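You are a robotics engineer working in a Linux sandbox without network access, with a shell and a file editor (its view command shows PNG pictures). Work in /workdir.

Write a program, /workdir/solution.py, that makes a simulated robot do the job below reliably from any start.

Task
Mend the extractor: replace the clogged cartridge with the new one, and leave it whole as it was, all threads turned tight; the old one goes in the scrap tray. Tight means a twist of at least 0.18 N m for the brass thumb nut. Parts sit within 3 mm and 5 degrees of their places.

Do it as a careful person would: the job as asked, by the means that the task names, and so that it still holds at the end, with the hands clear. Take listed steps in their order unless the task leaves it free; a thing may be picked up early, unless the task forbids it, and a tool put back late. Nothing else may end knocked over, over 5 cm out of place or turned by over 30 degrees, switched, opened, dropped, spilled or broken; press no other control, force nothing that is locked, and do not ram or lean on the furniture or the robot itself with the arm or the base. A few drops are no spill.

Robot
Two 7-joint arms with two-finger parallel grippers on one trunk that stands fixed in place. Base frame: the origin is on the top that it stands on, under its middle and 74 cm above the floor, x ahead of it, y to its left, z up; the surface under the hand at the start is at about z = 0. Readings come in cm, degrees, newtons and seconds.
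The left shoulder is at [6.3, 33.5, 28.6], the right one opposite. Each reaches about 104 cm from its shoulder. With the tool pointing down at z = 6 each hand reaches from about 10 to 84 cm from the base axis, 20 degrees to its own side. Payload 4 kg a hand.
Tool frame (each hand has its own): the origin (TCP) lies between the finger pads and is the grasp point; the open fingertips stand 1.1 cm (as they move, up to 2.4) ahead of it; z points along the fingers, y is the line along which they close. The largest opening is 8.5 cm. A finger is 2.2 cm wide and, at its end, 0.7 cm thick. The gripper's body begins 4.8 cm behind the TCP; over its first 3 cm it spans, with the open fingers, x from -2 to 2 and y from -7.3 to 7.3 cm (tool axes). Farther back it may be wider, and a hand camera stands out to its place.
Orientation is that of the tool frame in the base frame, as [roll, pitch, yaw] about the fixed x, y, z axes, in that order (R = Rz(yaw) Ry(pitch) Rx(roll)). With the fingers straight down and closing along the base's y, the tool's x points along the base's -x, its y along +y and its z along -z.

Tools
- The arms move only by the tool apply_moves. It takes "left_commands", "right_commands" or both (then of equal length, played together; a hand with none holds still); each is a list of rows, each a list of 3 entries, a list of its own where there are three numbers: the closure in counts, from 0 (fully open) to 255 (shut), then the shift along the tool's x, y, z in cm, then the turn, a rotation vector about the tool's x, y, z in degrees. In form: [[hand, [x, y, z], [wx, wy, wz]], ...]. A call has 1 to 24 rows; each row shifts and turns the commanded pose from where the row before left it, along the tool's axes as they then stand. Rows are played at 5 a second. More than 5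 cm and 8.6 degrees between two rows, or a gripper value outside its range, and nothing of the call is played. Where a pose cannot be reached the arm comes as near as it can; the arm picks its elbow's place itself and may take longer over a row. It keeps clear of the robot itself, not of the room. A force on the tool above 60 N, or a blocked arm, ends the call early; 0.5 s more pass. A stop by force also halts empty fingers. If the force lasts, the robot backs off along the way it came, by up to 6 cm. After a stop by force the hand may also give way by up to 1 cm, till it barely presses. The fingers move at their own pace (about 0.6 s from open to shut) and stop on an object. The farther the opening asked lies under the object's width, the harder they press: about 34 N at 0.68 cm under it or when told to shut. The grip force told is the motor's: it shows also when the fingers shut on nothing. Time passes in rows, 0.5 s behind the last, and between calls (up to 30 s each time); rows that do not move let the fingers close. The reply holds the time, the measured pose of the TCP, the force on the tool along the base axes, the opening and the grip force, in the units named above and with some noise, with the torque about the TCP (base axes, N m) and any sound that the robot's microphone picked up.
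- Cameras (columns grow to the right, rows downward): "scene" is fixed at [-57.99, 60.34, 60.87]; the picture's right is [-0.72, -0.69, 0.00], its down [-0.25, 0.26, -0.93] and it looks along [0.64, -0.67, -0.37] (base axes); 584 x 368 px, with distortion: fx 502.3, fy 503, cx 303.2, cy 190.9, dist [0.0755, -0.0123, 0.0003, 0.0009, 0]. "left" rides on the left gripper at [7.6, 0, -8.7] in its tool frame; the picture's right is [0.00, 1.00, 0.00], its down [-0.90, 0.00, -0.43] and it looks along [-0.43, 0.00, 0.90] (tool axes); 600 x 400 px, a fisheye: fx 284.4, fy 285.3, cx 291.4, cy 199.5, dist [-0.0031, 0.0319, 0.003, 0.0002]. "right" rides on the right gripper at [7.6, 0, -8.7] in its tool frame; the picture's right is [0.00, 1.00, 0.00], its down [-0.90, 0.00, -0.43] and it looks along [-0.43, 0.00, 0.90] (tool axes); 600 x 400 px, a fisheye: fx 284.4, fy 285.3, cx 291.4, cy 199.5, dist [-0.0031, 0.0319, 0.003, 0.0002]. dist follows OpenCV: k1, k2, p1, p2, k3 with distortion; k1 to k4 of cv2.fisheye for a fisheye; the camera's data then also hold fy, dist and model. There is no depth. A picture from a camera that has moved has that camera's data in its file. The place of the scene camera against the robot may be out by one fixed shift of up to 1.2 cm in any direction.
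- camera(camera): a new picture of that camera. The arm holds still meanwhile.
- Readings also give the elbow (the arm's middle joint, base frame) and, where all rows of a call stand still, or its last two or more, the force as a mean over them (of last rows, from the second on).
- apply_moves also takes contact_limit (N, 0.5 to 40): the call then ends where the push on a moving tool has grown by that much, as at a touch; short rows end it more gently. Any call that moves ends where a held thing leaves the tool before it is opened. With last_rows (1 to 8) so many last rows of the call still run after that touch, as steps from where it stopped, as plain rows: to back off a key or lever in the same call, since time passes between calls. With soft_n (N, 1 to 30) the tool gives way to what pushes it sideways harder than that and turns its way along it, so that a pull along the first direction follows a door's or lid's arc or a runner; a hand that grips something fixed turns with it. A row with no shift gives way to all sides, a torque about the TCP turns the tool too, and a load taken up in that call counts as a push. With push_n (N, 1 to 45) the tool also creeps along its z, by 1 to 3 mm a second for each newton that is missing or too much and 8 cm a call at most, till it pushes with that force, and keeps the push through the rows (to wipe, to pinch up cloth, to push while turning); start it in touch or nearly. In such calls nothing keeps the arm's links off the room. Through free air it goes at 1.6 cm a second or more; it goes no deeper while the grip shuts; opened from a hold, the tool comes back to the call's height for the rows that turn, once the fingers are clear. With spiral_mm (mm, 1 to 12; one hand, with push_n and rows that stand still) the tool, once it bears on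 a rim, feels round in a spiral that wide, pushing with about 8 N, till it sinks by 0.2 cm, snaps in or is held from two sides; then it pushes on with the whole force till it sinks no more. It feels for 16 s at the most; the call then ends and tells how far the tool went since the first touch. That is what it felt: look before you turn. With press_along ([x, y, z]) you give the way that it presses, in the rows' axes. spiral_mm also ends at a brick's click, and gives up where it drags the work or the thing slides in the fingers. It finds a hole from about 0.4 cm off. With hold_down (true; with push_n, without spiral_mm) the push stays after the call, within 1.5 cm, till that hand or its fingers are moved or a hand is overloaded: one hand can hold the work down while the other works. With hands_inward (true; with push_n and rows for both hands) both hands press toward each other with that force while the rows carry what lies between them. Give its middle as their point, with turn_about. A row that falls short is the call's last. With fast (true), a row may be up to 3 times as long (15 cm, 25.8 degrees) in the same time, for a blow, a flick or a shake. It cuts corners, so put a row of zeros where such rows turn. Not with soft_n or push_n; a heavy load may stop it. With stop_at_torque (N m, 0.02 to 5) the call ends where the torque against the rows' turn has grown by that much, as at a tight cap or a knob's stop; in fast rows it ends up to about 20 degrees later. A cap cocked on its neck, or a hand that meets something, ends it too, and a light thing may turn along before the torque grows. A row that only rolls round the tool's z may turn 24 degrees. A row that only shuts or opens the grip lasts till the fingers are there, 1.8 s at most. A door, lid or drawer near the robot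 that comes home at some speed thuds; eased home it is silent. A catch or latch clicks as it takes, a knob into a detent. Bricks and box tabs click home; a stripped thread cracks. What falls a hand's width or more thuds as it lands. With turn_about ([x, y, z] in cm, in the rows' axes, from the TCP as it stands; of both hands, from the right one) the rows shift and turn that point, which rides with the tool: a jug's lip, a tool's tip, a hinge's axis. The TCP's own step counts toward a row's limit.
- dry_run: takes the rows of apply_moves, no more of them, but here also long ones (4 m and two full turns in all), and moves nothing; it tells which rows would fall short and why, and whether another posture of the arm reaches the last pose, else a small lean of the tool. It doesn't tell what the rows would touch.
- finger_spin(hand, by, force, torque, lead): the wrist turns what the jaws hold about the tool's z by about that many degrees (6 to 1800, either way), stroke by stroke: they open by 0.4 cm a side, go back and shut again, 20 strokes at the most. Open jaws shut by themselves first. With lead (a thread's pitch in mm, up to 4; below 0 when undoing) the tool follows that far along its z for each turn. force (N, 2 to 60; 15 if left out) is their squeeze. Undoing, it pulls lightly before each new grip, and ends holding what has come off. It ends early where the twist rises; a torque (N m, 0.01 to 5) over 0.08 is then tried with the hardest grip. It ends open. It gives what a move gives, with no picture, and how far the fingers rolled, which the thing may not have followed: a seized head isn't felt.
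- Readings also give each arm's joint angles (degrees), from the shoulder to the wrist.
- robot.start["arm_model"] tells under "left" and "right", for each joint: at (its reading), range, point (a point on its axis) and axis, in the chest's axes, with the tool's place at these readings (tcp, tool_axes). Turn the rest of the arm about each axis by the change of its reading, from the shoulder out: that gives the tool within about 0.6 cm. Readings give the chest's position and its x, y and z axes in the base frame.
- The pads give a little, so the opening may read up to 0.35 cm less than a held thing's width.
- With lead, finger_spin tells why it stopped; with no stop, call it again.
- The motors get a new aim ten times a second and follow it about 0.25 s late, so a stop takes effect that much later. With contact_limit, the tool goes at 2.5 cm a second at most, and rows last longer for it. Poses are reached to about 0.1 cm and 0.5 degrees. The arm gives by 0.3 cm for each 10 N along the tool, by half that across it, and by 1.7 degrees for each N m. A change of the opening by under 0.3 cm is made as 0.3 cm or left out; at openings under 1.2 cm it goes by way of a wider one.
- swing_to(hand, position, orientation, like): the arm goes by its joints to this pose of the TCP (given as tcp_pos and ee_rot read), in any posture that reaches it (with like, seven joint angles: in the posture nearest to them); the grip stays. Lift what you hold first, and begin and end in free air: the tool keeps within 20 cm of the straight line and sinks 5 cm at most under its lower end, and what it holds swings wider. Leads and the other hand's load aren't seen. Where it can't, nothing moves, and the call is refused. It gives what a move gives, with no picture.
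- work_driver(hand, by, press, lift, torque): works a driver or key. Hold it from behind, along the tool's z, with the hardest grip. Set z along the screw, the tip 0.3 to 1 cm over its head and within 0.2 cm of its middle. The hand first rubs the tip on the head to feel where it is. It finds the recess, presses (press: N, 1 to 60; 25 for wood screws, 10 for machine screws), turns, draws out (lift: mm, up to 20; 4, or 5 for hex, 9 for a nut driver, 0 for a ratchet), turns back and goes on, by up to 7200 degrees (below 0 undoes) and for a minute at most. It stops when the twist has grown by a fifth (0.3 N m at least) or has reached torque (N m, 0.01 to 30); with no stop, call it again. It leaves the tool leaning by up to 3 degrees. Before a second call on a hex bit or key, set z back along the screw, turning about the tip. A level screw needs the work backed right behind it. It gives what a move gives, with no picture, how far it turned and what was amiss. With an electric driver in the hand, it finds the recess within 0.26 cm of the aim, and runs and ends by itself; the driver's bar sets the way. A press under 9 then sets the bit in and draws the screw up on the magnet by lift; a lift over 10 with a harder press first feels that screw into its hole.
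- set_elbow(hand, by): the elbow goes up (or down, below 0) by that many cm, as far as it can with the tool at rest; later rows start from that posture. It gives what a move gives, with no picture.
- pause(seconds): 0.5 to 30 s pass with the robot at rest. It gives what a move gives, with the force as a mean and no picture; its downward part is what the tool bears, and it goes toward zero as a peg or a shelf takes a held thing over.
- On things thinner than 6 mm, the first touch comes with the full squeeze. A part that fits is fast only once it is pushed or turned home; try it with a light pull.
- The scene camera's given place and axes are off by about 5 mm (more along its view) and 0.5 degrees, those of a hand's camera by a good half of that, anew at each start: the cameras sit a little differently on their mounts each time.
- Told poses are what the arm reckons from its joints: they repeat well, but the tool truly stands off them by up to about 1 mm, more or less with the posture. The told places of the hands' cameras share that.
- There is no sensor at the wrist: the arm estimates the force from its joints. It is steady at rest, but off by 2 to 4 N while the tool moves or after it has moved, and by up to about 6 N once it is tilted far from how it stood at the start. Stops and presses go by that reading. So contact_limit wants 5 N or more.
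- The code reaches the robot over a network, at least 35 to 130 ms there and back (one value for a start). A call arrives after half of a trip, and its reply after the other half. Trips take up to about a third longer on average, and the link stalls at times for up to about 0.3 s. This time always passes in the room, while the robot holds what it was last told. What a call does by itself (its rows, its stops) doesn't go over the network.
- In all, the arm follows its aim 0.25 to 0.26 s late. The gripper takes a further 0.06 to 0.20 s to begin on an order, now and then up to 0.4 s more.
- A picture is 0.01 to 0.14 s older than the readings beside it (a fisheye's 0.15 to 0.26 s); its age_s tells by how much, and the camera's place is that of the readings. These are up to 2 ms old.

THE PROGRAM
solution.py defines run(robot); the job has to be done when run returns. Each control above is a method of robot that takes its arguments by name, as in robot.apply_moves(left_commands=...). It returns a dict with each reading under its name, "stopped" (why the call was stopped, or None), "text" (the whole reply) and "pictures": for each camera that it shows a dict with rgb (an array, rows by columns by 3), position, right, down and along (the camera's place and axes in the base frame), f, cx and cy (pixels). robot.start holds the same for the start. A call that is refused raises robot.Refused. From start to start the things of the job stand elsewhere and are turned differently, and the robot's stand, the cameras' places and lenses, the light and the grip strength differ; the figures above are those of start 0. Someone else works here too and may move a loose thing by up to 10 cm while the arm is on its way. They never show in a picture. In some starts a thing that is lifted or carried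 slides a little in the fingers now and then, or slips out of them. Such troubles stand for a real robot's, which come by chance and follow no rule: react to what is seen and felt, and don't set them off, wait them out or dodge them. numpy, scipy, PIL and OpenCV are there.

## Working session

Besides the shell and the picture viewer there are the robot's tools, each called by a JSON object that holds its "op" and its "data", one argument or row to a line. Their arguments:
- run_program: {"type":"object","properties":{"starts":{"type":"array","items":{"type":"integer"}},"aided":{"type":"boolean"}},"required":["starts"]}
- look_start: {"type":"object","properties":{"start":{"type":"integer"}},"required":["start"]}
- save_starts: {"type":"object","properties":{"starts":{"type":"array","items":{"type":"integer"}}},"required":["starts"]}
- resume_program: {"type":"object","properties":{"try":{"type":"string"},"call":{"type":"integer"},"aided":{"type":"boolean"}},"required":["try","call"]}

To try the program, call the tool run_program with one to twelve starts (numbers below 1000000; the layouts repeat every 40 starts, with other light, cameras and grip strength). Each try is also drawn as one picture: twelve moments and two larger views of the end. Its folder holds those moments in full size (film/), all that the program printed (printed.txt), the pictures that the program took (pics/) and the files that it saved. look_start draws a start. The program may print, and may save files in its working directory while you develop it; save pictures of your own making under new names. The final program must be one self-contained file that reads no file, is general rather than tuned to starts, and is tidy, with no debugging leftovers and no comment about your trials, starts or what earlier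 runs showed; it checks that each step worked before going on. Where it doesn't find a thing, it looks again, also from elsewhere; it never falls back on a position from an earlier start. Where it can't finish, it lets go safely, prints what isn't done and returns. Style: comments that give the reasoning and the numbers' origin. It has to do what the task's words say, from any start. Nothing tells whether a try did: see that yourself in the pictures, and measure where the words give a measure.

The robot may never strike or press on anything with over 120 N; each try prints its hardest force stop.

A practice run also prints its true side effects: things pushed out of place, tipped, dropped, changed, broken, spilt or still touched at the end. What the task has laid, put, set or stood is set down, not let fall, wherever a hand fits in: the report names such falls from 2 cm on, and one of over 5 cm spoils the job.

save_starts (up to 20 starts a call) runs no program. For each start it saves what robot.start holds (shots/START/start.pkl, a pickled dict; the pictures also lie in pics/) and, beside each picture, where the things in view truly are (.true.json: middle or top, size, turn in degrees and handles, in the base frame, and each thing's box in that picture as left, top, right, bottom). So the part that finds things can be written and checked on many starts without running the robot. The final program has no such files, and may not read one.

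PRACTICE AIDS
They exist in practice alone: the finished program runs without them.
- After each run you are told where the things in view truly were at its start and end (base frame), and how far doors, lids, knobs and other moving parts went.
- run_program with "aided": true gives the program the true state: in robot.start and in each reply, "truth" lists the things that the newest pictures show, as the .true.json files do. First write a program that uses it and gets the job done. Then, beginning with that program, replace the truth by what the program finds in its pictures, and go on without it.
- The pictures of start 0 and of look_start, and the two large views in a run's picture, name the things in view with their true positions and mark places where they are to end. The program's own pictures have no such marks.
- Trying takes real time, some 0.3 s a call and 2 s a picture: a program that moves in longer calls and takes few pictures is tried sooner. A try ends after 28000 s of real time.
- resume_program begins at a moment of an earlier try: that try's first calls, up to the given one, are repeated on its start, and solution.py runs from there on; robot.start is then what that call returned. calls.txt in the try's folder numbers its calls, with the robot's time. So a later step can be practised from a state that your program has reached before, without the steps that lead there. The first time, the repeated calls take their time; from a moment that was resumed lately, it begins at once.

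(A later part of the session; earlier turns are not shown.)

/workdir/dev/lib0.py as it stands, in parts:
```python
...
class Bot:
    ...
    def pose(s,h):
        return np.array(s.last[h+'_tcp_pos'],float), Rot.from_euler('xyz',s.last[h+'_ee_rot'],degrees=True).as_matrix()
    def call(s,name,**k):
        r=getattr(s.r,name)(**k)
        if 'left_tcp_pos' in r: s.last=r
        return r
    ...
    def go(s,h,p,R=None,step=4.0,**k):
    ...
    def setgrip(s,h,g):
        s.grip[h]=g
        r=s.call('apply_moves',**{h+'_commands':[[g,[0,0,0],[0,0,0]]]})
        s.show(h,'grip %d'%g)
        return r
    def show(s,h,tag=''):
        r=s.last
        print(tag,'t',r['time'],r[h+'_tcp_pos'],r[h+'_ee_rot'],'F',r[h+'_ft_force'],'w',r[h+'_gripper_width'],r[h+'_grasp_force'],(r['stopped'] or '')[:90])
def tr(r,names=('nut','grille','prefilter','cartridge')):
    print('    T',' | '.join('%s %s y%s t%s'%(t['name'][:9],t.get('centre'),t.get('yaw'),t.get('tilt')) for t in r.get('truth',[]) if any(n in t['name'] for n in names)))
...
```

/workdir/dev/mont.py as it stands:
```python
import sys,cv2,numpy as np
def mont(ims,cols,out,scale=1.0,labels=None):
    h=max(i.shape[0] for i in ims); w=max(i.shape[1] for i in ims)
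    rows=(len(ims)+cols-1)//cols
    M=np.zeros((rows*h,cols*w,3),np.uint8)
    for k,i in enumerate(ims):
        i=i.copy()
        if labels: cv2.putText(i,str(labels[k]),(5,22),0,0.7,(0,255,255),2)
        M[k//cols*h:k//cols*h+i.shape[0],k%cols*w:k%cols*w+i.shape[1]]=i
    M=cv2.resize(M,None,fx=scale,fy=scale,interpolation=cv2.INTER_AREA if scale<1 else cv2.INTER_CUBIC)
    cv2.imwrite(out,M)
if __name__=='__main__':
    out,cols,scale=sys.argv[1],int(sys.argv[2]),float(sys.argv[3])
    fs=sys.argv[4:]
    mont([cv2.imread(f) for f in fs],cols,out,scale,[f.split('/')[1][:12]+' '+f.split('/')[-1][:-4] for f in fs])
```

```bash
cd /workdir; d=$(ls -d runs/* | tail -1); grep -v '^    T' $d/printed.txt | cut -c1-150; python3 dev/mont.py dev/m1.png 4 0.8 $(ls $d/pics/*_right.png | tail -16)
```

```text
 t 289.5 [32.39, -15.59, 8.88] [-179.8, 0.4, -170.2] F [0.2, 0.8, -0.4] w 0.0 27.8 
grip 130 t 291.6 [32.28, -15.54, 12.86] [-179.8, 0.5, -170.2] F [-0.7, 1.4, -0.3] w 4.17 0.1 
 t 365.1 [29.95, -15.75, 8.95] [-180.0, -1.0, -90.3] F [0.6, 0.8, -1.1] w 3.93 0.1 
['fingers rolled: -810.0', 'strokes: 6']
 t 434.3 [29.94, -15.81, 9.13] [-179.5, -0.9, -90.2] F [-0.2, 1.0, -0.9] w 3.93 0.1 
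['fingers rolled: -720.0', 'strokes: 5']
 t 501.1 [29.92, -15.76, 9.79] [-179.4, -1.0, -90.4] F [-1.1, 1.1, -1.1] w 2.61 33.7 it has come off its thread and is still held
['fingers rolled: -720.0', 'strokes: 5', 'stopped: it has come off its thread and is still held']
go t 509.5 [43.96, -15.05, 2.51] [-179.9, 0.0, 179.9] F [-0.7, 0.9, 0.0] w 2.61 33.3 stopped in row 13 (right hand): the force on the tool changed by 
grip 130 t 510.5 [43.96, -15.05, 2.5] [-179.9, 0.0, 179.8] F [-0.2, 0.9, -0.4] w 4.2 0.1 
grip 255 t 517.4 [29.99, -25.06, 8.85] [-179.8, 0.0, 179.8] F [-1.1, 0.1, 1.0] w 2.55 33.9 
 t 519.4 [29.99, -24.97, 10.3] [179.7, 0.0, -179.8] F [-0.1, 1.8, -3.2] w 2.55 34.1 
go t 526.2 [32.09, -0.06, 3.14] [-179.9, 0.1, 179.9] F [0.2, 1.5, 0.0] w 2.55 33.5 stopped in row 10 (right hand): the force on the tool changed by as
grip 130 t 527.5 [32.09, -0.06, 3.14] [-179.9, 0.1, 179.9] F [0.9, 0.7, -0.3] w 4.17 0.1 
go t 538.5 [29.99, -24.99, 6.11] [180.0, -0.3, -179.9] F [0.2, 0.6, -0.3] w 4.17 0.1 stopped in row 16 (right hand): the force on the tool changed by 
grip 255 t 540.8 [29.95, -24.97, 6.3] [-179.9, 0.1, -179.9] F [0.6, 1.4, -0.4] w 2.01 33.9 
 t 544.0 [29.94, -24.99, 11.95] [-180.0, 0.2, -179.9] F [-0.1, 0.5, -2.9] w 2.01 33.7 
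go t 555.0 [29.98, 20.02, 2.88] [-179.9, 0.1, 180.0] F [0.2, 0.2, -0.8] w 2.01 33.5 stopped in row 12 (right hand): the force on the tool changed by a
grip 130 t 556.4 [29.98, 20.02, 2.87] [-179.9, 0.1, 180.0] F [0.4, 0.4, -1.2] w 4.17 0.0 
go t 571.0 [30.07, -24.95, 3.82] [-180.0, 0.0, 179.9] F [-0.5, 0.8, -0.2] w 4.17 0.0 stopped in row 18 (right hand): the force on the tool changed by 
grip 255 t 573.6 [30.07, -24.96, 4.01] [-179.9, 0.0, -179.6] F [-0.4, 0.7, -1.1] w 2.01 33.5 
 t 577.7 [30.03, -24.96, 12.04] [180.0, 0.1, 180.0] F [-1.2, 1.0, -4.1] w 2.01 34.0 
go t 585.3 [25.43, -60.09, 4.01] [180.0, -0.1, -179.9] F [0.6, 2.0, 0.3] w 2.01 34.1 stopped in row 7 (right hand): the force on the tool changed by a
grip 130 t 586.7 [25.43, -60.09, 4.01] [180.0, -0.1, -179.9] F [0.4, 1.6, 0.1] w 4.17 0.0 
```

View /workdir/dev/m1.png

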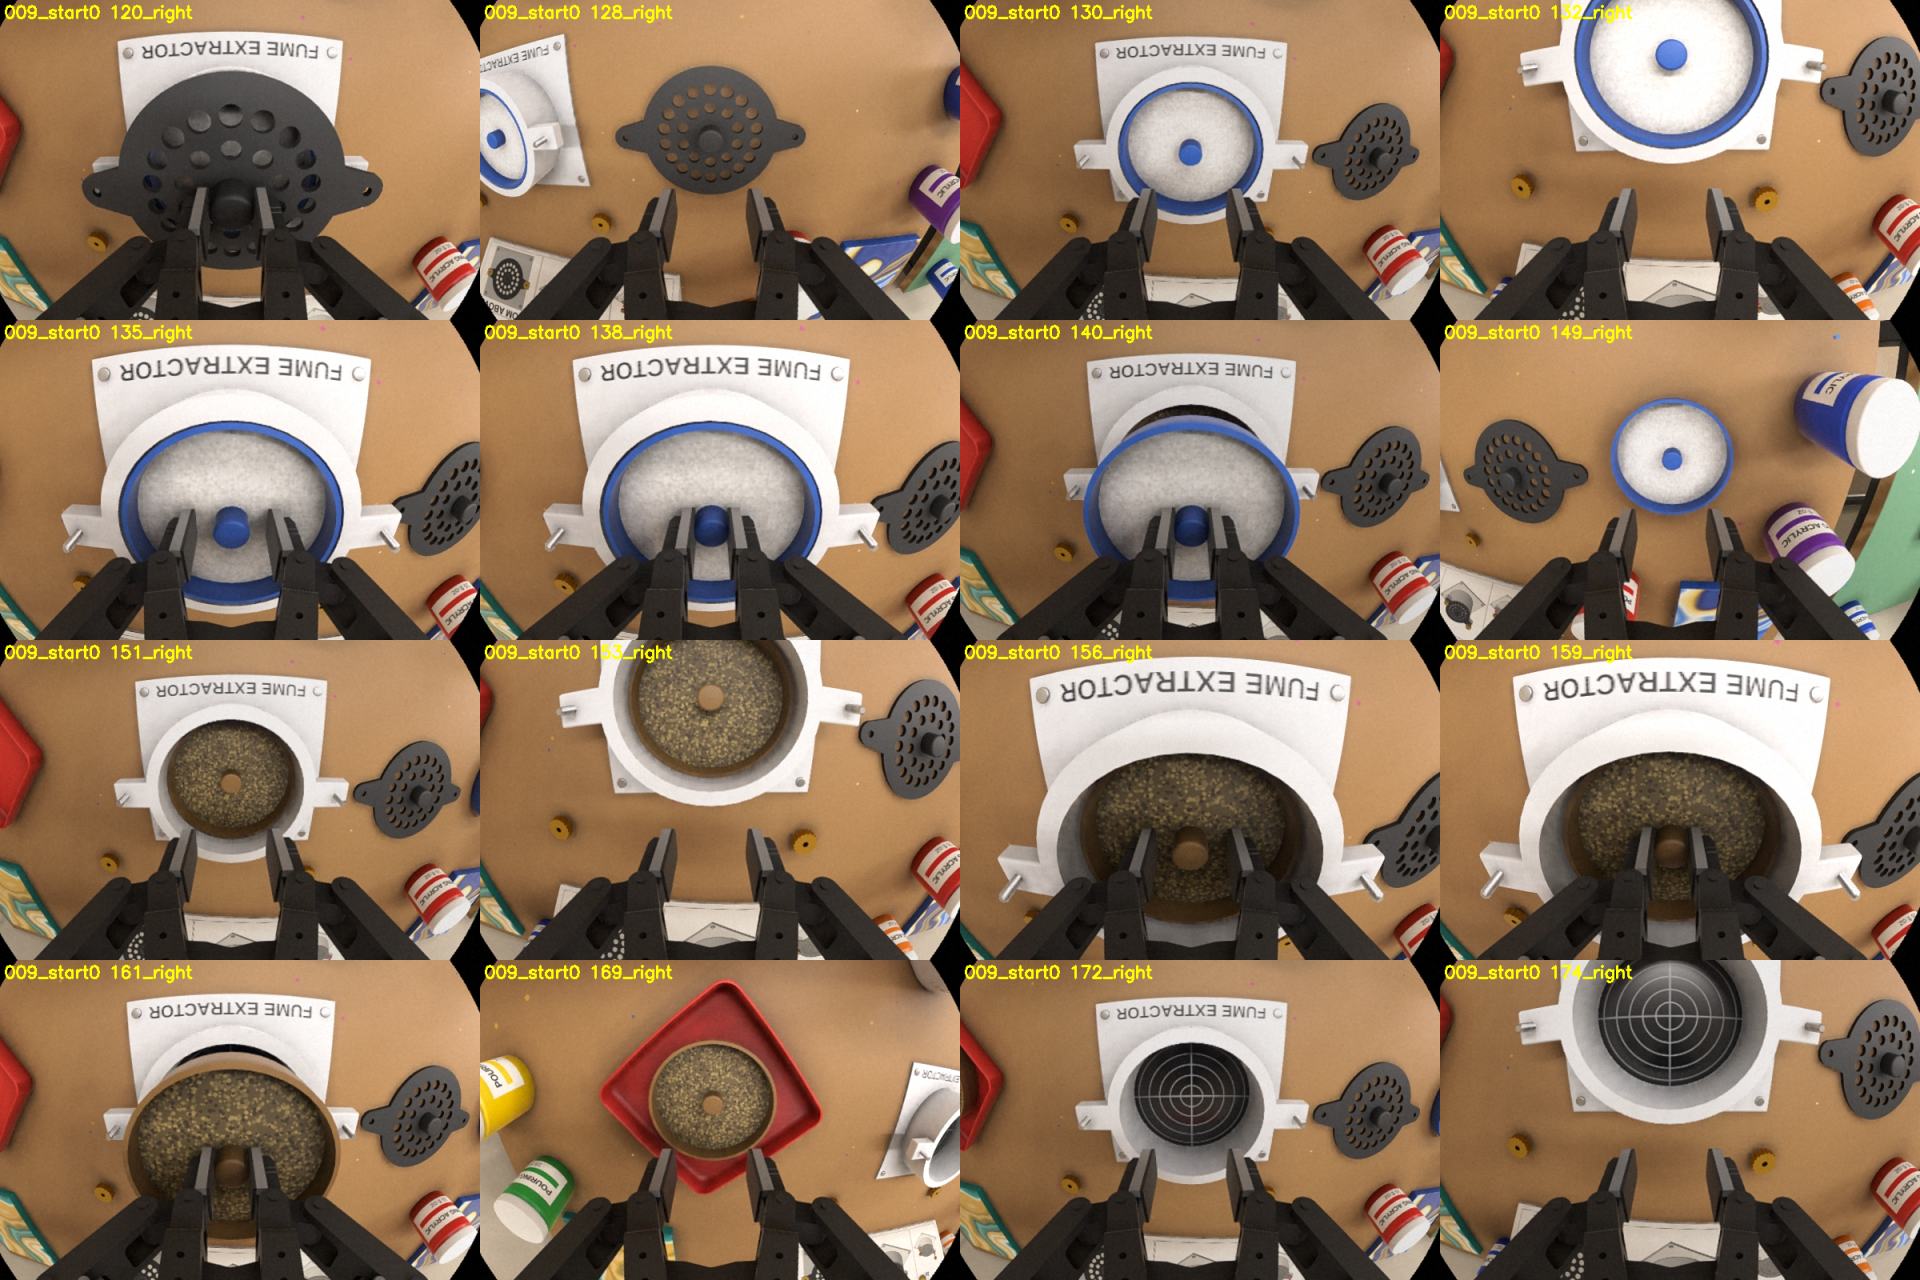

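```bash
cd /workdir; cat > dev/kin.py <<'E'
import numpy as np,pickle,json
from scipy.spatial.transform import Rotation as Rot
from scipy.optimize import least_squares
def rotm(a,t):
    K=np.array([[0,-a[2],a[1]],[a[2],0,-a[0]],[-a[1],a[0],0]])
    return np.eye(3)+np.sin(t)*K+(1-np.cos(t))*K@K
class Arm:
    def __init__(s,st,h):
        m=st['arm_model'][h]
        s.q0=np.array(m['at']); s.lim=np.array(m['range']); c=np.array(st['chest position'])
        s.P=np.array(m['point'])+c; s.A=np.array(m['axis']); s.A/=np.linalg.norm(s.A,axis=1)[:,None]
        s.tcp=np.array(m['tcp'])+c; s.R0=np.array(m['tool_axes']).T
    def fk(s,q):
        R=np.eye(3);t=np.zeros(3);pts=[];ax=[]
        for i in range(7):
            pts.append(R@s.P[i]+t); ax.append(R@s.A[i])
            Ri=rotm(s.A[i],np.radians(q[i]-s.q0[i]))
            t=t+R@(s.P[i]-Ri@s.P[i]); R=R@Ri
        return R@s.tcp+t,R@s.R0,np.array(pts),np.array(ax)
def down(yaw): return Rot.from_euler('xyz',[180,0,yaw],degrees=True).as_matrix()
def truth(s):
    T={}
    for c in ['scene','left','right']:
        for t in json.load(open(f'shots/{s}/pics/000_{c}.true.json'))['things']:
            if 'centre' in t: T[(t['name'],tuple(t['centre']))]=t
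    return list(T.values())
if __name__=='__main__':
    st=pickle.load(open('shots/0/start.pkl','rb'))
    a=Arm(st,'right')
    p,R,pts,ax=a.fk([27.2, 18.8, 37.6, 141.8, -26.6, 25.7, -146.8]); print(p,Rot.from_matrix(R).as_euler('xyz',True))
    p,R,pts,ax=a.fk([-56.2, 49.1, -85.0, 138.9, 63.1, 58.0, 107.3]); print(p,Rot.from_matrix(R).as_euler('xyz',True))
    p,R,pts,ax=a.fk([0]*7); print(p,R.round(3),pts.round(2),ax.round(3))
    a=Arm(st,'left');p,R,pts,ax=a.fk([0]*7); print(p,R.round(3),pts.round(2),ax.round(3))
    # inner and outer reach with the tool down
    a=Arm(st,'right')
    for z in [2.5,4,6,8.8,12,16,20,25,30]:
        out=[]
        for r0 in [10,90]:
          best=[]
          for q3 in [-120,-90,-45,0,45,90,120]:
            def f(q):
                p,R,_,_=a.fk(q)
                return np.r_[(p[2]-z)*30,R[:2,2]*3000,(p[1]+33)*30,(p[0]-6-r0)*0.1,(q[2]-q3)*0.1]
            q0=np.array([q3*.6,50,q3,130 if r0==10 else 30,-q3*.6,60,0.])
            o=least_squares(f,q0,bounds=a.lim.T); best.append(round(a.fk(o.x)[0][0]-6,1))
          out.append(best)
        print(z,[list(map(float,b)) for b in out])
    for s in range(40):
        T=truth(s); o=[]
        for t in T:
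            if any(n in t['name'] for n in ['nut','grille','tray','new']):
                c=np.array(t['centre'][:2]); o.append('%s %.0f/%.0f'%(t['name'].split()[-1][:4],np.linalg.norm(c-[6,33]),np.linalg.norm(c-[6,-33])))
        print(s,' '.join(o))
E
python3 dev/kin.py
```

```text
[ 30.03217979 -34.17787951   8.86836794] [-179.8843427    -0.20034015  179.98259179]
[ 30.03612052 -34.20067709   9.28035359] [-179.57126233   -0.19657915 -179.85394283]
[  6.0131233  -32.88365962 133.04253897] [[-1. -0.  0.]
 [ 0. -1.  0.]
 [ 0.  0.  1.]] [[  6.02 -33.01  15.75]
 [  6.02 -33.55  28.58]
 [  6.02 -34.19  49.63]
 [  6.02 -33.54  70.66]
 [  6.02 -32.9   91.5 ]
 [  6.02 -32.89 102.09]
 [  6.01 -32.88 118.84]] [[ 0.  0.  1.]
 [ 0.  1.  0.]
 [-0.  0. -1.]
 [ 0.  1. -0.]
 [ 0. -0. -1.]
 [ 0.  1. -0.]
 [-0. -0. -1.]]
[  6.02840607  32.85136895 133.04228519] [[-1.  0. -0.]
 [-0. -1. -0.]
 [-0. -0.  1.]] [[  6.02  32.99  15.75]
 [  6.02  33.53  28.58]
 [  6.02  34.17  49.62]
 [  6.02  33.53  70.66]
 [  6.02  32.89  91.5 ]
 [  6.02  32.87 102.09]
 [  6.03  32.85 118.83]] [[ 0.  0. -1.]
 [ 0.  1.  0.]
 [ 0. -0.  1.]
 [-0.  1. -0.]
 [-0. -0.  1.]
 [-0.  1.  0.]
 [-0. -0.  1.]]
2.5 [[23.1, 23.0, 23.2, 23.8, 24.5, 24.8, 24.7], [58.8, 58.8, 73.4, 73.4, 73.4, 58.9, 58.9]]
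4 [[22.8, 22.6, 22.8, 23.5, 24.2, 24.5, 24.4], [58.6, 58.6, 73.3, 73.3, 73.3, 58.8, 58.8]]
6 [[22.1, 21.9, 22.2, 22.9, 23.5, 23.9, 23.8], [58.3, 58.4, 73.0, 73.1, 73.1, 58.5, 58.6]]
8.8 [[20.8, 20.7, 20.9, 21.6, 22.4, 22.7, 22.6], [57.9, 58.0, 72.7, 72.7, 72.7, 58.2, 58.2]]
12 [[18.8, 18.6, 18.9, 19.6, 20.4, 20.8, 20.7], [57.5, 57.5, 72.1, 72.1, 72.1, 57.8, 57.9]]
16 [[14.9, 19.4, 15.0, 16.0, 16.9, 21.7, 17.2], [56.6, 56.7, 71.2, 71.2, 71.2, 57.4, 57.5]]
20 [[16.0, 23.3, 13.6, 10.0, 13.4, 25.6, 20.2], [15.1, 15.8, 70.0, 70.0, 70.1, 59.4, 61.5]]
25 [[19.0, 26.6, 16.0, 10.0, 15.9, 28.9, 23.1], [64.8, 68.2, 68.2, 68.2, 68.3, 10.1, 68.3]]
30 [[24.7, 28.7, 17.8, 10.0, 17.7, 31.1, 25.1], [66.0, 66.0, 66.0, 66.0, 66.0, 66.0, -9.9]]
0 cart 49/17 gril 63/25 nut 54/30 nut 71/24 tray 95/33
1 cart 26/44 gril 69/29 nut 61/31 nut 78/30 tray 94/31
2 cart 35/35 gril 63/25 nut 54/30 nut 71/24 tray 101/39
3 cart 14/64 gril 30/47 nut 23/56 nut 37/39 tray 65/20
4 cart 29/88 gril 30/54 nut 26/62 nut 36/46
5 cart 31/93 gril 32/60 nut 29/69 nut 37/53 tray 57/20
6 cart 20/77 gril 32/60 nut 29/69 nut 37/53 tray 49/22
7 cart 49/38 gril 18/48 nut 27/39 nut 10/57 tray 26/90
8 cart 20/56 gril 63/25 nut 54/30 nut 71/24 tray 90/27
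9 cart 29/48 gril 56/23 nut 48/29 nut 65/19 tray 81/22
10 cart 36/53 gril 69/29 nut 61/31 nut 78/30 tray 90/29
11 cart 19/72 gril 23/50 nut 17/59 nut 31/41
12 cart 25/85 gril 25/63 nut 24/71 nut 30/54 tray 49/37
13 cart 31/46 gril 69/29 nut 61/31 nut 78/30 tray 93/35
14 cart 32/90 gril 34/56 nut 30/64 nut 40/48 tray 66/32
15 cart 26/81 gril 30/54 nut 26/62 nut 36/46 tray 55/23
16 cart 34/40 gril 63/25 nut 54/30 nut 71/24 tray 85/23
17 cart 35/35 gril 63/25 nut 54/30 nut 71/24 tray 87/25
18 cart 30/40 gril 63/25 nut 54/30 nut 71/24
19 cart 25/85 gril 23/56 nut 19/65 nut 29/48 tray 43/27
20 cart 35/98 gril 32/60 nut 29/69 nut 37/53 tray 53/22
21 cart 23/84 gril 25/63 nut 24/71 nut 30/54 tray 46/23
22 cart 20/67 gril 34/42 nut 27/51 nut 42/35 tray 62/16
23 cart 20/74 gril 30/47 nut 23/56 nut 37/39 tray 63/20
24 cart 34/39 gril 69/29 nut 61/31 nut 78/30 tray 99/35
25 cart 46/24 gril 66/19 nut 57/23 nut 75/20 tray 93/30
26 cart 42/26 gril 66/19 nut 57/23 nut 75/20 tray 94/28
27 cart 34/47 gril 69/29 nut 61/31 nut 78/30
28 cart 26/90 gril 21/61 nut 19/70 nut 26/52 tray 50/22
29 cart 25/49 gril 63/25 nut 54/30 nut 71/24 tray 87/26
30 cart 47/23 gril 69/29 nut 61/31 nut 78/30 tray 93/33
31 cart 25/47 gril 63/25 nut 54/30 nut 71/24 tray 94/34
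32 cart 36/38 gril 63/25 nut 54/30 nut 71/24 tray 96/32
33 cart 41/27 gril 69/29 nut 61/31 nut 78/30 tray 100/43
34 cart 25/49 gril 69/29 nut 61/31 nut 78/30 tray 103/39
35 cart 16/68 gril 34/42 nut 27/51 nut 42/35 tray 75/24
36 cart 42/29 gril 63/25 nut 54/30 nut 71/24 tray 91/27
37 cart 34/83 gril 32/60 nut 29/69 nut 37/53 tray 49/22
38 cart 27/42 gril 50/23 nut 41/31 nut 59/17 tray 79/21
39 cart 43/28 gril 63/25 nut 54/30 nut 71/24
```

```bash
cd /workdir; cat > dev/geo.py <<'E'
import numpy as np,cv2,json
from scipy.spatial.transform import Rotation as Rot
def load(f):
    c=json.load(open(f[:-4]+'.json'))
    for k in ['position','right','down','along','dist']: c[k]=np.array(c[k],float)
    c['rgb']=cv2.imread(f)[:,:,::-1].copy(); return c
def project(c,P,d=np.zeros(6)):
    R=np.array([c['right'],c['down'],c['along']])
    X=(P-c['position'])@R.T
    X=(X-d[:3])@Rot.from_rotvec(d[3:],degrees=True).as_matrix()
    r=np.hypot(X[...,0],X[...,1])+1e-9; th=np.arctan2(r,X[...,2]); k=c['dist']; t2=th*th
    td=th*(1+t2*(k[0]+t2*(k[1]+t2*(k[2]+t2*k[3]))))
    return np.stack([c['f']*td*X[...,0]/r+c['cx'],c['fy']*td*X[...,1]/r+c['cy']],-1)
def rect(c,ctr,z,half,ppc,d=np.zeros(6),grid=True):
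    a=np.arange(-half*ppc,half*ppc+1)/ppc
    Y,X=np.meshgrid(ctr[1]+a,ctr[0]+a)
    uv=project(c,np.stack([X,Y,0*X+z],-1),d).astype(np.float32)
    im=cv2.remap(c['rgb'],uv[...,0],uv[...,1],cv2.INTER_CUBIC)[:,:,::-1].copy()
    if grid:
        for i in range(-int(half),int(half)+1):
            for j in range(-int(half),int(half)+1):
                cv2.circle(im,(int((i+half)*ppc),int((j+half)*ppc)),1,(0,0,255) if i%5==0 or j%5==0 else (0,255,0),-1)
    return im
E
cat > dev/r1.py <<'E'
import sys; sys.path.insert(0,'dev')
from geo import *; from mont import mont
ims=[rect(load('runs/004_start0/pics/007_right.png'),[30,-25],6.2,12,36),
rect(load('runs/009_start0/pics/172_right.png'),[30,-25],0.4,12,36),
rect(load('runs/009_start0/pics/130_right.png'),[30,-25],5.7,12,36),
rect(load('runs/009_start0/pics/128_right.png'),[32.1,0],0.5,12,36)]
mont(ims,2,'dev/m1.png')
E
python3 dev/r1.py
```

```text
(no output)
```

View /workdir/dev/m1.png

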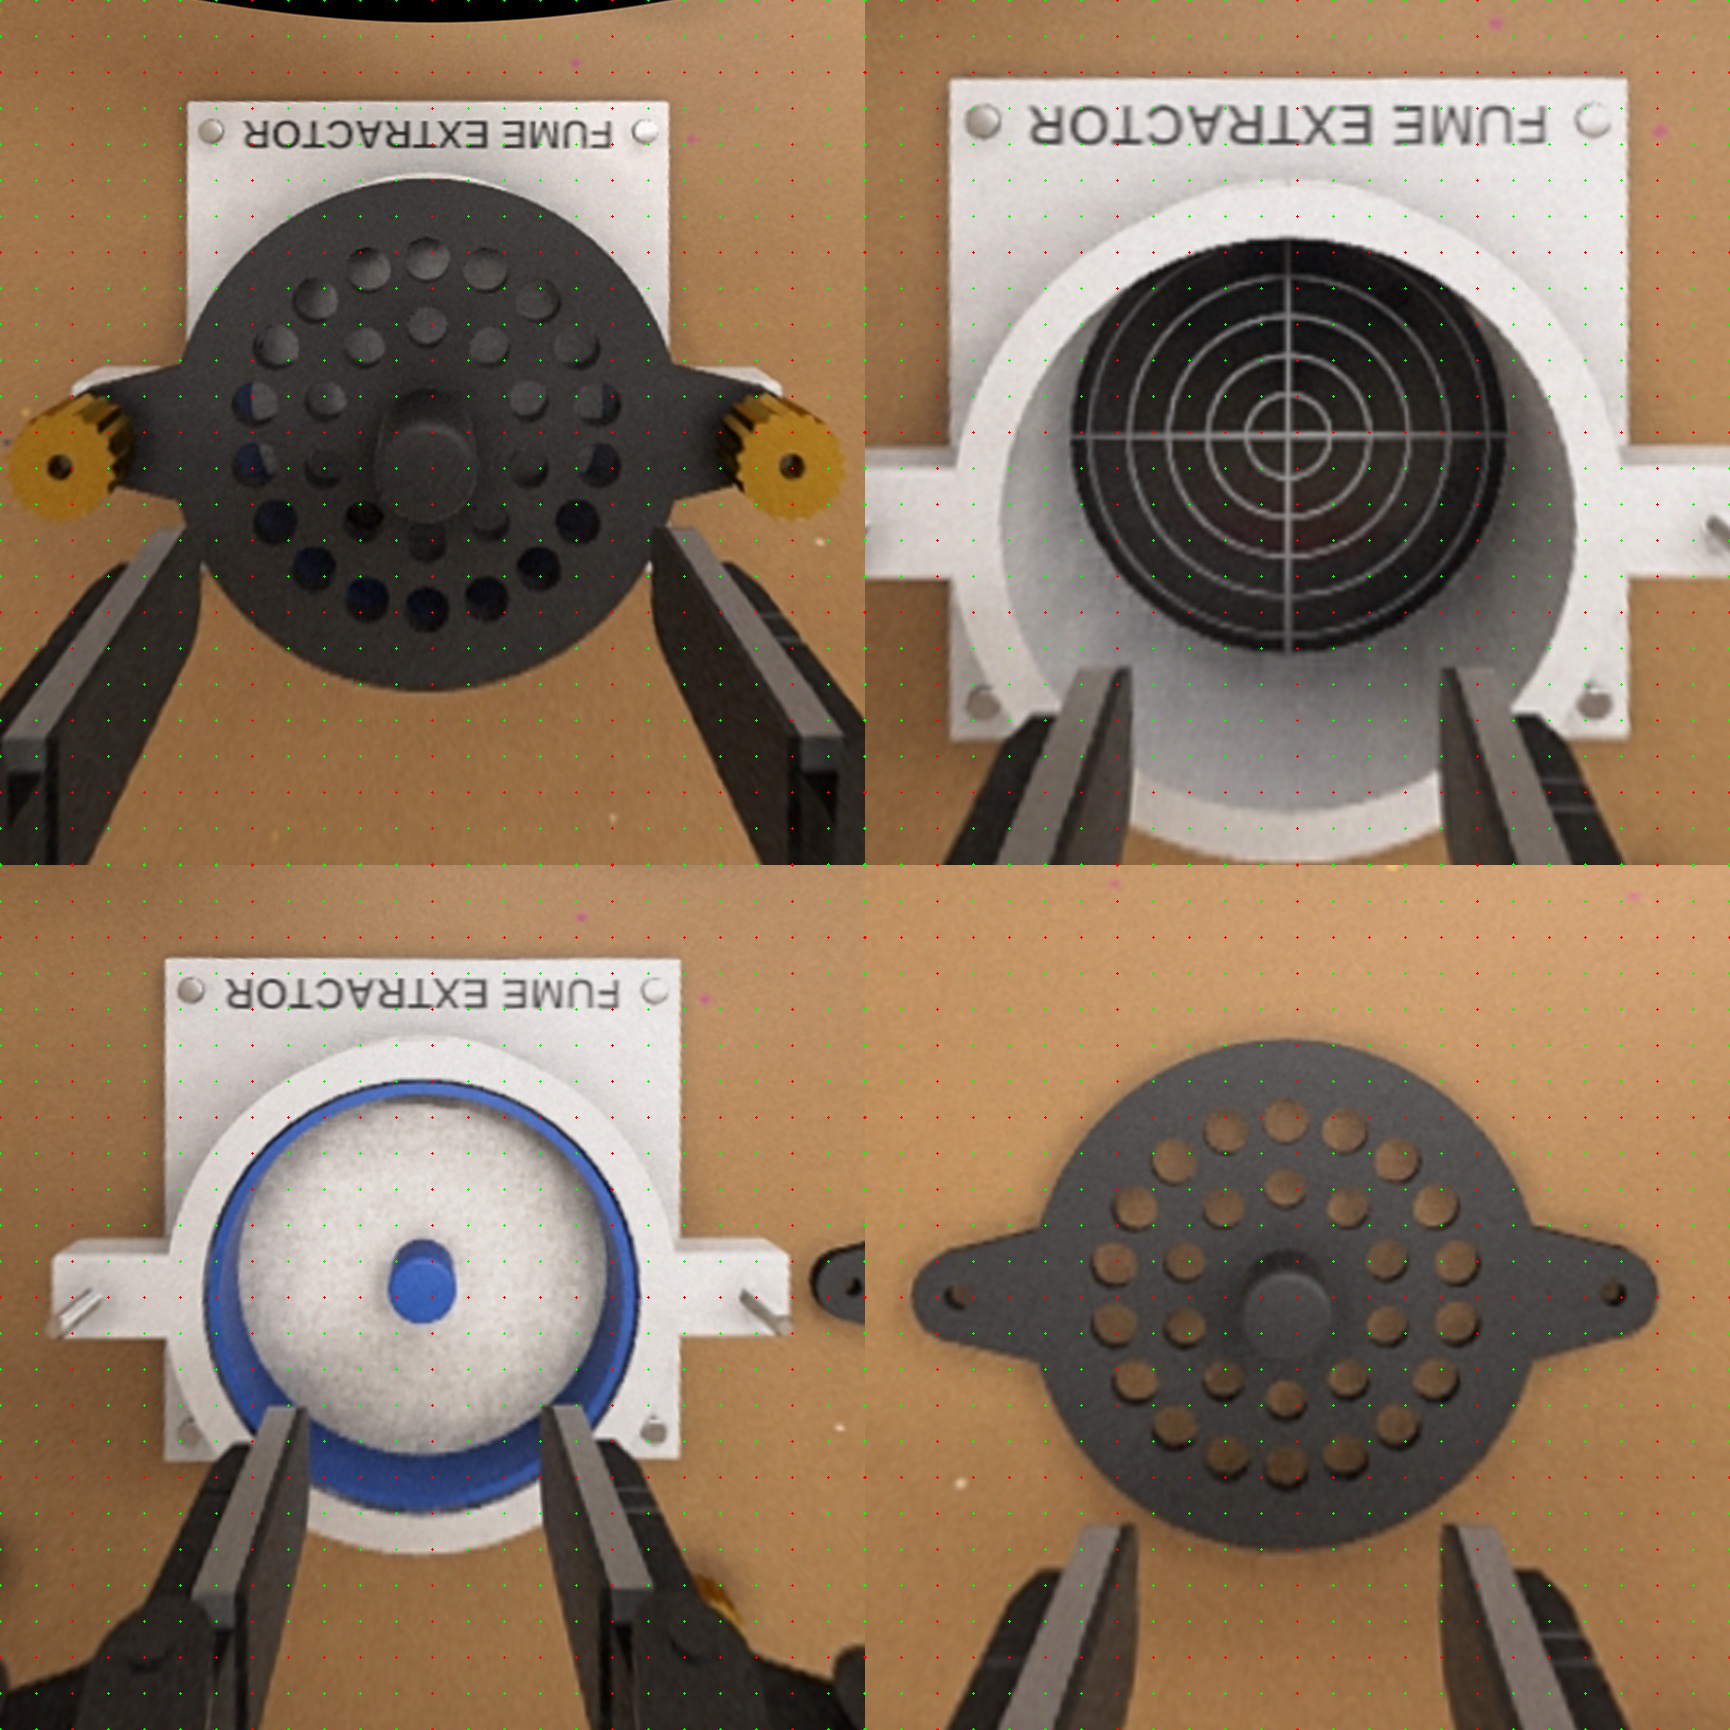

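```bash
cd /workdir; tail -1 runs/009_start0/calls.txt; cat > dev/e6.py <<'E'
def run(robot):
    b=Bot(robot)
    h='right'; D=down(180)
    b.grip[h]=130
    r=b.call('camera',camera=h); tr(r)
    g=T(r,'grille')[0]['centre']
    if g[2]>2: return
    b.go(h,[g[0],g[1],12],D); b.go(h,[g[0],g[1],3.0],D); b.go(h,[g[0],g[1],3.0],D); b.setgrip(h,255)
    b.go(h,[g[0],g[1],11.5],D); b.go(h,[30,-25,11.5],D); b.go(h,[30,-25,10.5],D)
    tr(b.call('camera',camera=h),['grille'])
    for dx,dy,da in [(0,0,0),(0,.1,0),(0,.2,0),(0,.3,0),(0,-.1,0),(0,-.2,0),(0,-.3,0),(.1,0,0),(.2,0,0),(-.1,0,0),(-.2,0,0),(0,0,1),(0,0,-1),(0,0,2)]:
        D2=down(180+da)
        b.go(h,[30+dx,-25+dy,10.6],D2); b.go(h,[30+dx,-25+dy,10.5],D2); b.show(h,'>> %s'%((dx,dy,da),))
        b.go(h,[30+dx,-25+dy,8.3],D2,step=0.1,contact_limit=6)
        p,R=b.pose(h); b.go(h,[p[0],p[1],10.7],R)
    tr(b.call('camera',camera=h),['grille'])
    b.go(h,[30,-25,10.5],D)
    b.go(h,[30,-25,8.3],D,step=0.1,contact_limit=6)
    b.setgrip(h,130); b.go(h,[30,-25,12],D)
    r=b.call('camera',camera=h); tr(r)
    g=[t['centre'] for t in T(r,'nut') if t['centre'][1]>-25][0]
    b.go(h,[g[0],g[1],12],D); b.go(h,[g[0],g[1],2.55],D); b.go(h,[g[0],g[1],2.55],D); b.setgrip(h,255)
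    b.go(h,[g[0],g[1],11],D); b.go(h,[30,-15.8,11],D); b.go(h,[30,-15.8,10.3],D)
    tr(b.call('camera',camera=h),['nut'])
    for dx,dy in [(0,0),(0,.1),(0,.2),(0,.3),(0,.4),(0,-.1),(0,-.2),(0,-.3),(.2,0),(-.2,0)]:
        b.go(h,[30+dx,-15.8+dy,10.3],D); b.go(h,[30+dx,-15.8+dy,10.2],D); b.show(h,'>> %s'%((dx,dy),))
        b.go(h,[30+dx,-15.8+dy,8.3],D,step=0.1,contact_limit=6)
        p,R=b.pose(h); b.go(h,[p[0],p[1],10.4],R,step=0.2,contact_limit=8)
        if b.last['stopped']: break
    tr(b.call('camera',camera=h),['nut'])
E
cat dev/lib0.py dev/e6.py > solution.py
```

```text
149 593.6 s camera
```

{"op": "resume_program", "data": {
  "try": "runs/009_start0",
  "call": 149,
  "aided": true
}}

```text
start 0: the program ran to its end; ended at 583 s after 1 calls; force stops 4, the hardest at 81 N; side effects: none; picture: runs/010_start0/film.png
truly, at the start (base frame, cm): new cartridge middle [7.0, -15.8, 1.5], turned 147.0 degrees; blue prefilter middle [30.0, -25.0, 4.5], turned -90.0 degrees; black grille middle [30.0, -25.0, 6.9], turned -90.0 degrees; brass thumb nut middle [30.0, -15.8, 7.0], turned -90.0 degrees; brass thumb nut middle [30.0, -34.2, 7.0], turned -90.0 degrees; scrap tray top [25.4, -60.1, 0.4], turned -51.0 degrees; red paint jar middle [50.0, 11.0, 5.1], turned -74.0 degrees; orange paint jar middle [68.0, 8.0, 5.1], turned -110.0 degrees; leaflet middle [63.6, -26.8, 13.3], turned -94.0 degrees; scrap tray middle [25.4, -60.1, 1.5], turned -51.0 degrees; blue paint jar middle [68.0, -56.0, 5.1], turned -106.0 degrees; dried pour middle [63.0, 30.0, 0.9], turned -95.0 degrees
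truly, at the end (base frame, cm): new cartridge middle [7.0, -15.8, 1.5], turned 147.0 degrees; blue prefilter middle [30.0, -25.0, 4.5], turned -90.0 degrees; black grille middle [38.8, -17.0, 5.1], turned -23.0 degrees; brass thumb nut middle [44.0, -14.9, 0.8], turned -81.0 degrees; brass thumb nut middle [42.3, -42.2, 0.8], turned -95.0 degrees; red paint jar middle [50.0, 11.0, 5.1], turned -74.0 degrees; orange paint jar middle [68.0, 8.0, 5.1], turned -110.0 degrees; leaflet middle [63.6, -26.8, 13.3], turned -94.0 degrees; dried pour middle [63.0, 30.0, 0.9], turned -95.0 degrees
    T new cartr [7.0, -15.8, 1.5] y147.0 t0 | blue pref [30.0, -25.0, 4.5] y-90.0 t0 | black gri [38.8, -17.0, 5.1] y-23.0 t21 | brass thu [44.0, -14.9, 0.8] y-81.0 t2 | brass thu [42.3, -42.2, 0.8] y-95.0 t0
```

```bash
cd /workdir; d=$(ls -d runs/* | tail -1); cut -c1-112 $d/printed.txt | sed 's/stopped in row/sr/' | head -40
```

```text
    T new cartr [7.0, -15.8, 1.5] y147.0 t0 | blue pref [30.0, -25.0, 4.5] y-90.0 t0 | black gri [38.8, -17.0, 5
```

```bash
cd /workdir; cat > dev/e7.py <<'E'
def run(robot):
    b=Bot(robot)
    h='right'; D=down(180)
    b.setgrip(h,130)
    b.go(h,[30,-34.2,28],D)
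    def undo(y,park):
        b.go(h,[30,y,13],D); b.go(h,[30,y,8.75],D)
        for i in range(6):
            r=b.call('finger_spin',hand=h,by=-1800,lead=-1.0,force=30)
            if r['stopped']: break
        b.show(h,'off')
        b.grip[h]=255
        p,R=b.pose(h)
        b.go(h,p+[0,0,1.5],R); b.go(h,[30,y,11.5],D)
        if park is None: return
        b.go(h,park+[11.5],D); b.go(h,park+[3.2],D)
        b.go(h,park+[2.0],D,step=0.2,contact_limit=6)
        b.setgrip(h,130); b.go(h,park+[13],D)
    undo(-34.2,[42,-42]); undo(-15.8,[42,-12])
    b.go(h,[30,-25,13],D); b.go(h,[30,-25,8.7],D); b.go(h,[30,-25,8.7],D); b.setgrip(h,255); b.show(h)
    b.go(h,[30,-25,10.5],D,step=0.3)
    tr(b.call('camera',camera=h),['grille'])
    for dx,dy,da in [(0,0,0),(0,.1,0),(0,.2,0),(0,.3,0),(0,-.1,0),(0,-.2,0),(0,-.3,0),(.1,0,0),(.2,0,0),(-.1,0,0),(-.2,0,0),(0,0,1),(0,0,-1),(0,0,2)]:
        D2=down(180+da)
        b.go(h,[30+dx,-25+dy,10.7],D2); b.go(h,[30+dx,-25+dy,10.6],D2); b.show(h,'>> %s'%((dx,dy,da),))
        b.go(h,[30+dx,-25+dy,8.3],D2,step=0.1,contact_limit=6)
        p,R=b.pose(h); b.go(h,[p[0],p[1],10.7],R)
    tr(b.call('camera',camera=h),['grille'])
    b.go(h,[30,-25,10.6],D)
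    b.go(h,[30,-25,8.3],D,step=0.1,contact_limit=6)
    b.setgrip(h,130); b.go(h,[30,-25,12],D)
    r=b.call('camera',camera=h); tr(r)
    g=[t['centre'] for t in T(r,'nut') if t['centre'][1]>-25][0]
    b.go(h,[g[0],g[1],12],D); b.go(h,[g[0],g[1],2.55],D); b.go(h,[g[0],g[1],2.55],D); b.setgrip(h,255)
    b.go(h,[g[0],g[1],11],D); b.go(h,[30,-15.8,11],D); b.go(h,[30,-15.8,10.3],D)
    tr(b.call('camera',camera=h),['nut'])
    for dx,dy in [(0,0),(0,.1),(0,.2),(0,.3),(0,.4),(0,-.1),(0,-.2),(0,-.3),(.2,0),(-.2,0)]:
        b.go(h,[30+dx,-15.8+dy,10.5],D); b.go(h,[30+dx,-15.8+dy,10.4],D); b.show(h,'>> %s'%((dx,dy),))
        b.go(h,[30+dx,-15.8+dy,8.3],D,step=0.1,contact_limit=6)
        p,R=b.pose(h); b.go(h,[p[0],p[1],10.5],R,step=0.2,contact_limit=8)
        if b.last['stopped']: break
    tr(b.call('camera',camera=h),['nut'])
E
cat dev/lib0.py dev/e7.py > solution.py
```

```text
(no output)
```

{"op": "run_program", "data": {
  "starts": [17],
  "aided": true
}}

```text
start 17: the program ran to its end; ended at 570 s after 112 calls; force stops 0; side effects: grille nut0 is still touched; picture: runs/011_start17/film.png
truly, at the start (base frame, cm): new cartridge middle [18.0, 0.0, 1.5], turned 26.0 degrees; blue prefilter middle [30.0, -25.0, 4.5], turned -90.0 degrees; black grille middle [30.0, -25.0, 6.9], turned -90.0 degrees; brass thumb nut middle [30.0, -15.8, 7.0], turned -90.0 degrees; brass thumb nut middle [30.0, -34.2, 7.0], turned -90.0 degrees; scrap tray top [21.2, -52.7, 0.4], turned -109.0 degrees; blue paint jar middle [68.0, -56.0, 5.1], turned -106.0 degrees; red paint jar middle [50.0, 11.0, 5.1], turned -74.0 degrees; leaflet middle [61.1, -24.3, 13.3], turned -85.0 degrees; scrap tray middle [21.2, -52.7, 1.5], turned -109.0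 degrees; green paint jar middle [38.0, -85.0, 5.1], turned -79.0 degrees; dried pour middle [59.0, -77.0, 0.9], turned -93.0 degrees; orange paint jar middle [68.0, 8.0, 5.1], turned -110.0 degrees
truly, at the end (base frame, cm): new cartridge middle [18.0, 0.0, 1.5], turned 26.0 degrees; blue prefilter middle [30.0, -25.0, 4.5], turned -90.0 degrees; black grille middle [29.9, -25.0, 6.9], turned -90.0 degrees; brass thumb nut middle [30.0, -15.8, 7.6], turned 68.0 degrees; brass thumb nut middle [34.6, -36.5, 1.2], turned 2.0 degrees; scrap tray top [21.2, -52.7, 0.4], turned -109.0 degrees; leaflet middle [61.1, -24.3, 13.3], turned -85.0 degrees; red paint jar middle [50.0, 11.0, 5.1], turned -74.0 degrees; scrap tray middle [21.2, -52.7, 1.5], turned -109.0 degrees; orange paint jar middle [68.0, 8.0, 5.1], turned -110.0 degrees
.1 
go t 530.3 [29.88, -24.89, 10.39] [180.0, -0.1, -179.8] F [-0.5, 2.3, 3.6] w 2.55 39.1 stopped in row 6 (right hand): the force on the tool changed by as much as was asked; the 
>> (-0.2, 0, 0) t 532.6 [29.79, -24.96, 10.5] [-179.8, -0.1, 179.7] F [-0.7, 1.3, 2.7] w 2.55 38.7 
go t 534.1 [29.77, -24.96, 10.37] [-179.9, 0.0, 179.7] F [-1.2, 0.7, 1.3] w 2.55 38.9 stopped in row 5 (right hand): the force on the tool changed by as much as was asked; the 
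>> (0, 0, 1) t 536.6 [29.97, -24.96, 10.7] [180.0, -0.2, -179.0] F [-0.7, -0.9, 1.2] w 2.55 38.5 
go t 538.6 [29.92, -24.94, 10.26] [179.4, 0.1, -179.0] F [-0.8, 0.0, 2.5] w 2.55 39.2 stopped in row 7 (right hand): the force on the tool changed by as much as was asked; the 
>> (0, 0, -1) t 540.9 [29.97, -25.0, 10.6] [-179.9, -0.1, 178.7] F [-1.1, 0.6, 0.2] w 2.55 38.6 
go t 542.6 [30.01, -25.02, 10.32] [-179.6, 0.0, 178.8] F [-0.9, 2.2, 1.4] w 2.55 38.8 stopped in row 6 (right hand): the force on the tool changed by as much as was asked; the 
>> (0, 0, 2) t 544.9 [29.95, -25.07, 10.61] [179.8, 0.2, -177.7] F [-2.6, 2.3, 3.8] w 2.55 38.3 
go t 546.8 [29.99, -24.98, 10.37] [179.7, 0.1, -177.7] F [-3.3, 2.3, 5.1] w 2.55 38.2 stopped in row 7 (right hand): the force on the tool changed by as much as was asked; the 
    T black gri [29.8, -25.0, 8.9] y-88.0 t0
go t 553.3 [30.01, -24.99, 8.73] [-179.8, 0.0, -179.9] F [1.8, 2.7, 2.1] w 2.55 38.8 stopped in row 21 (right hand): the force on the tool changed by as much as was asked; the
grip 130 t 554.3 [29.93, -25.01, 8.71] [-179.8, 0.0, -179.9] F [0.1, 2.1, 4.6] w 4.16 0.1 
    T new cartr [18.0, 0.0, 1.5] y26.0 t0 | blue pref [30.0, -25.0, 4.5] y-90.0 t0 | black gri [29.9, -25.0, 6.9] y-90.0 t0 | brass thu [40.7, -12.3, 0.8] y70.0 t0 | brass thu [34.6, -36.5, 1.2] y2.0 t90
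grip 255 t 560.4 [40.77, -12.29, 2.65] [179.9, 0.0, 180.0] F [-1.4, 2.6, -0.1] w 2.48 38.8 
    T brass thu [30.0, -15.8, 8.3] y68.0 t0 | brass thu [34.6, -36.5, 1.2] y2.0 t90
>> (0, 0) t 565.1 [29.91, -15.8, 10.4] [-179.8, 0.3, 179.9] F [0.1, -0.2, 3.4] w 2.48 38.6 
go t 568.3 [30.06, -15.84, 9.44] [179.8, 0.1, 179.9] F [0.8, -0.1, 3.4] w 2.48 39.1 stopped in row 13 (right hand): the force on the tool changed by as much as was asked; the
go t 569.4 [30.02, -15.84, 9.44] [179.8, 0.1, 180.0] F [0.3, -0.2, 2.8] w 2.48 38.8 stopped in row 3 (right hand): the force on the tool changed by as much as was asked; the 
    T brass thu [30.0, -15.8, 7.6] y68.0 t0 | brass thu [34.6, -36.5, 1.2] y2.0 t90
```

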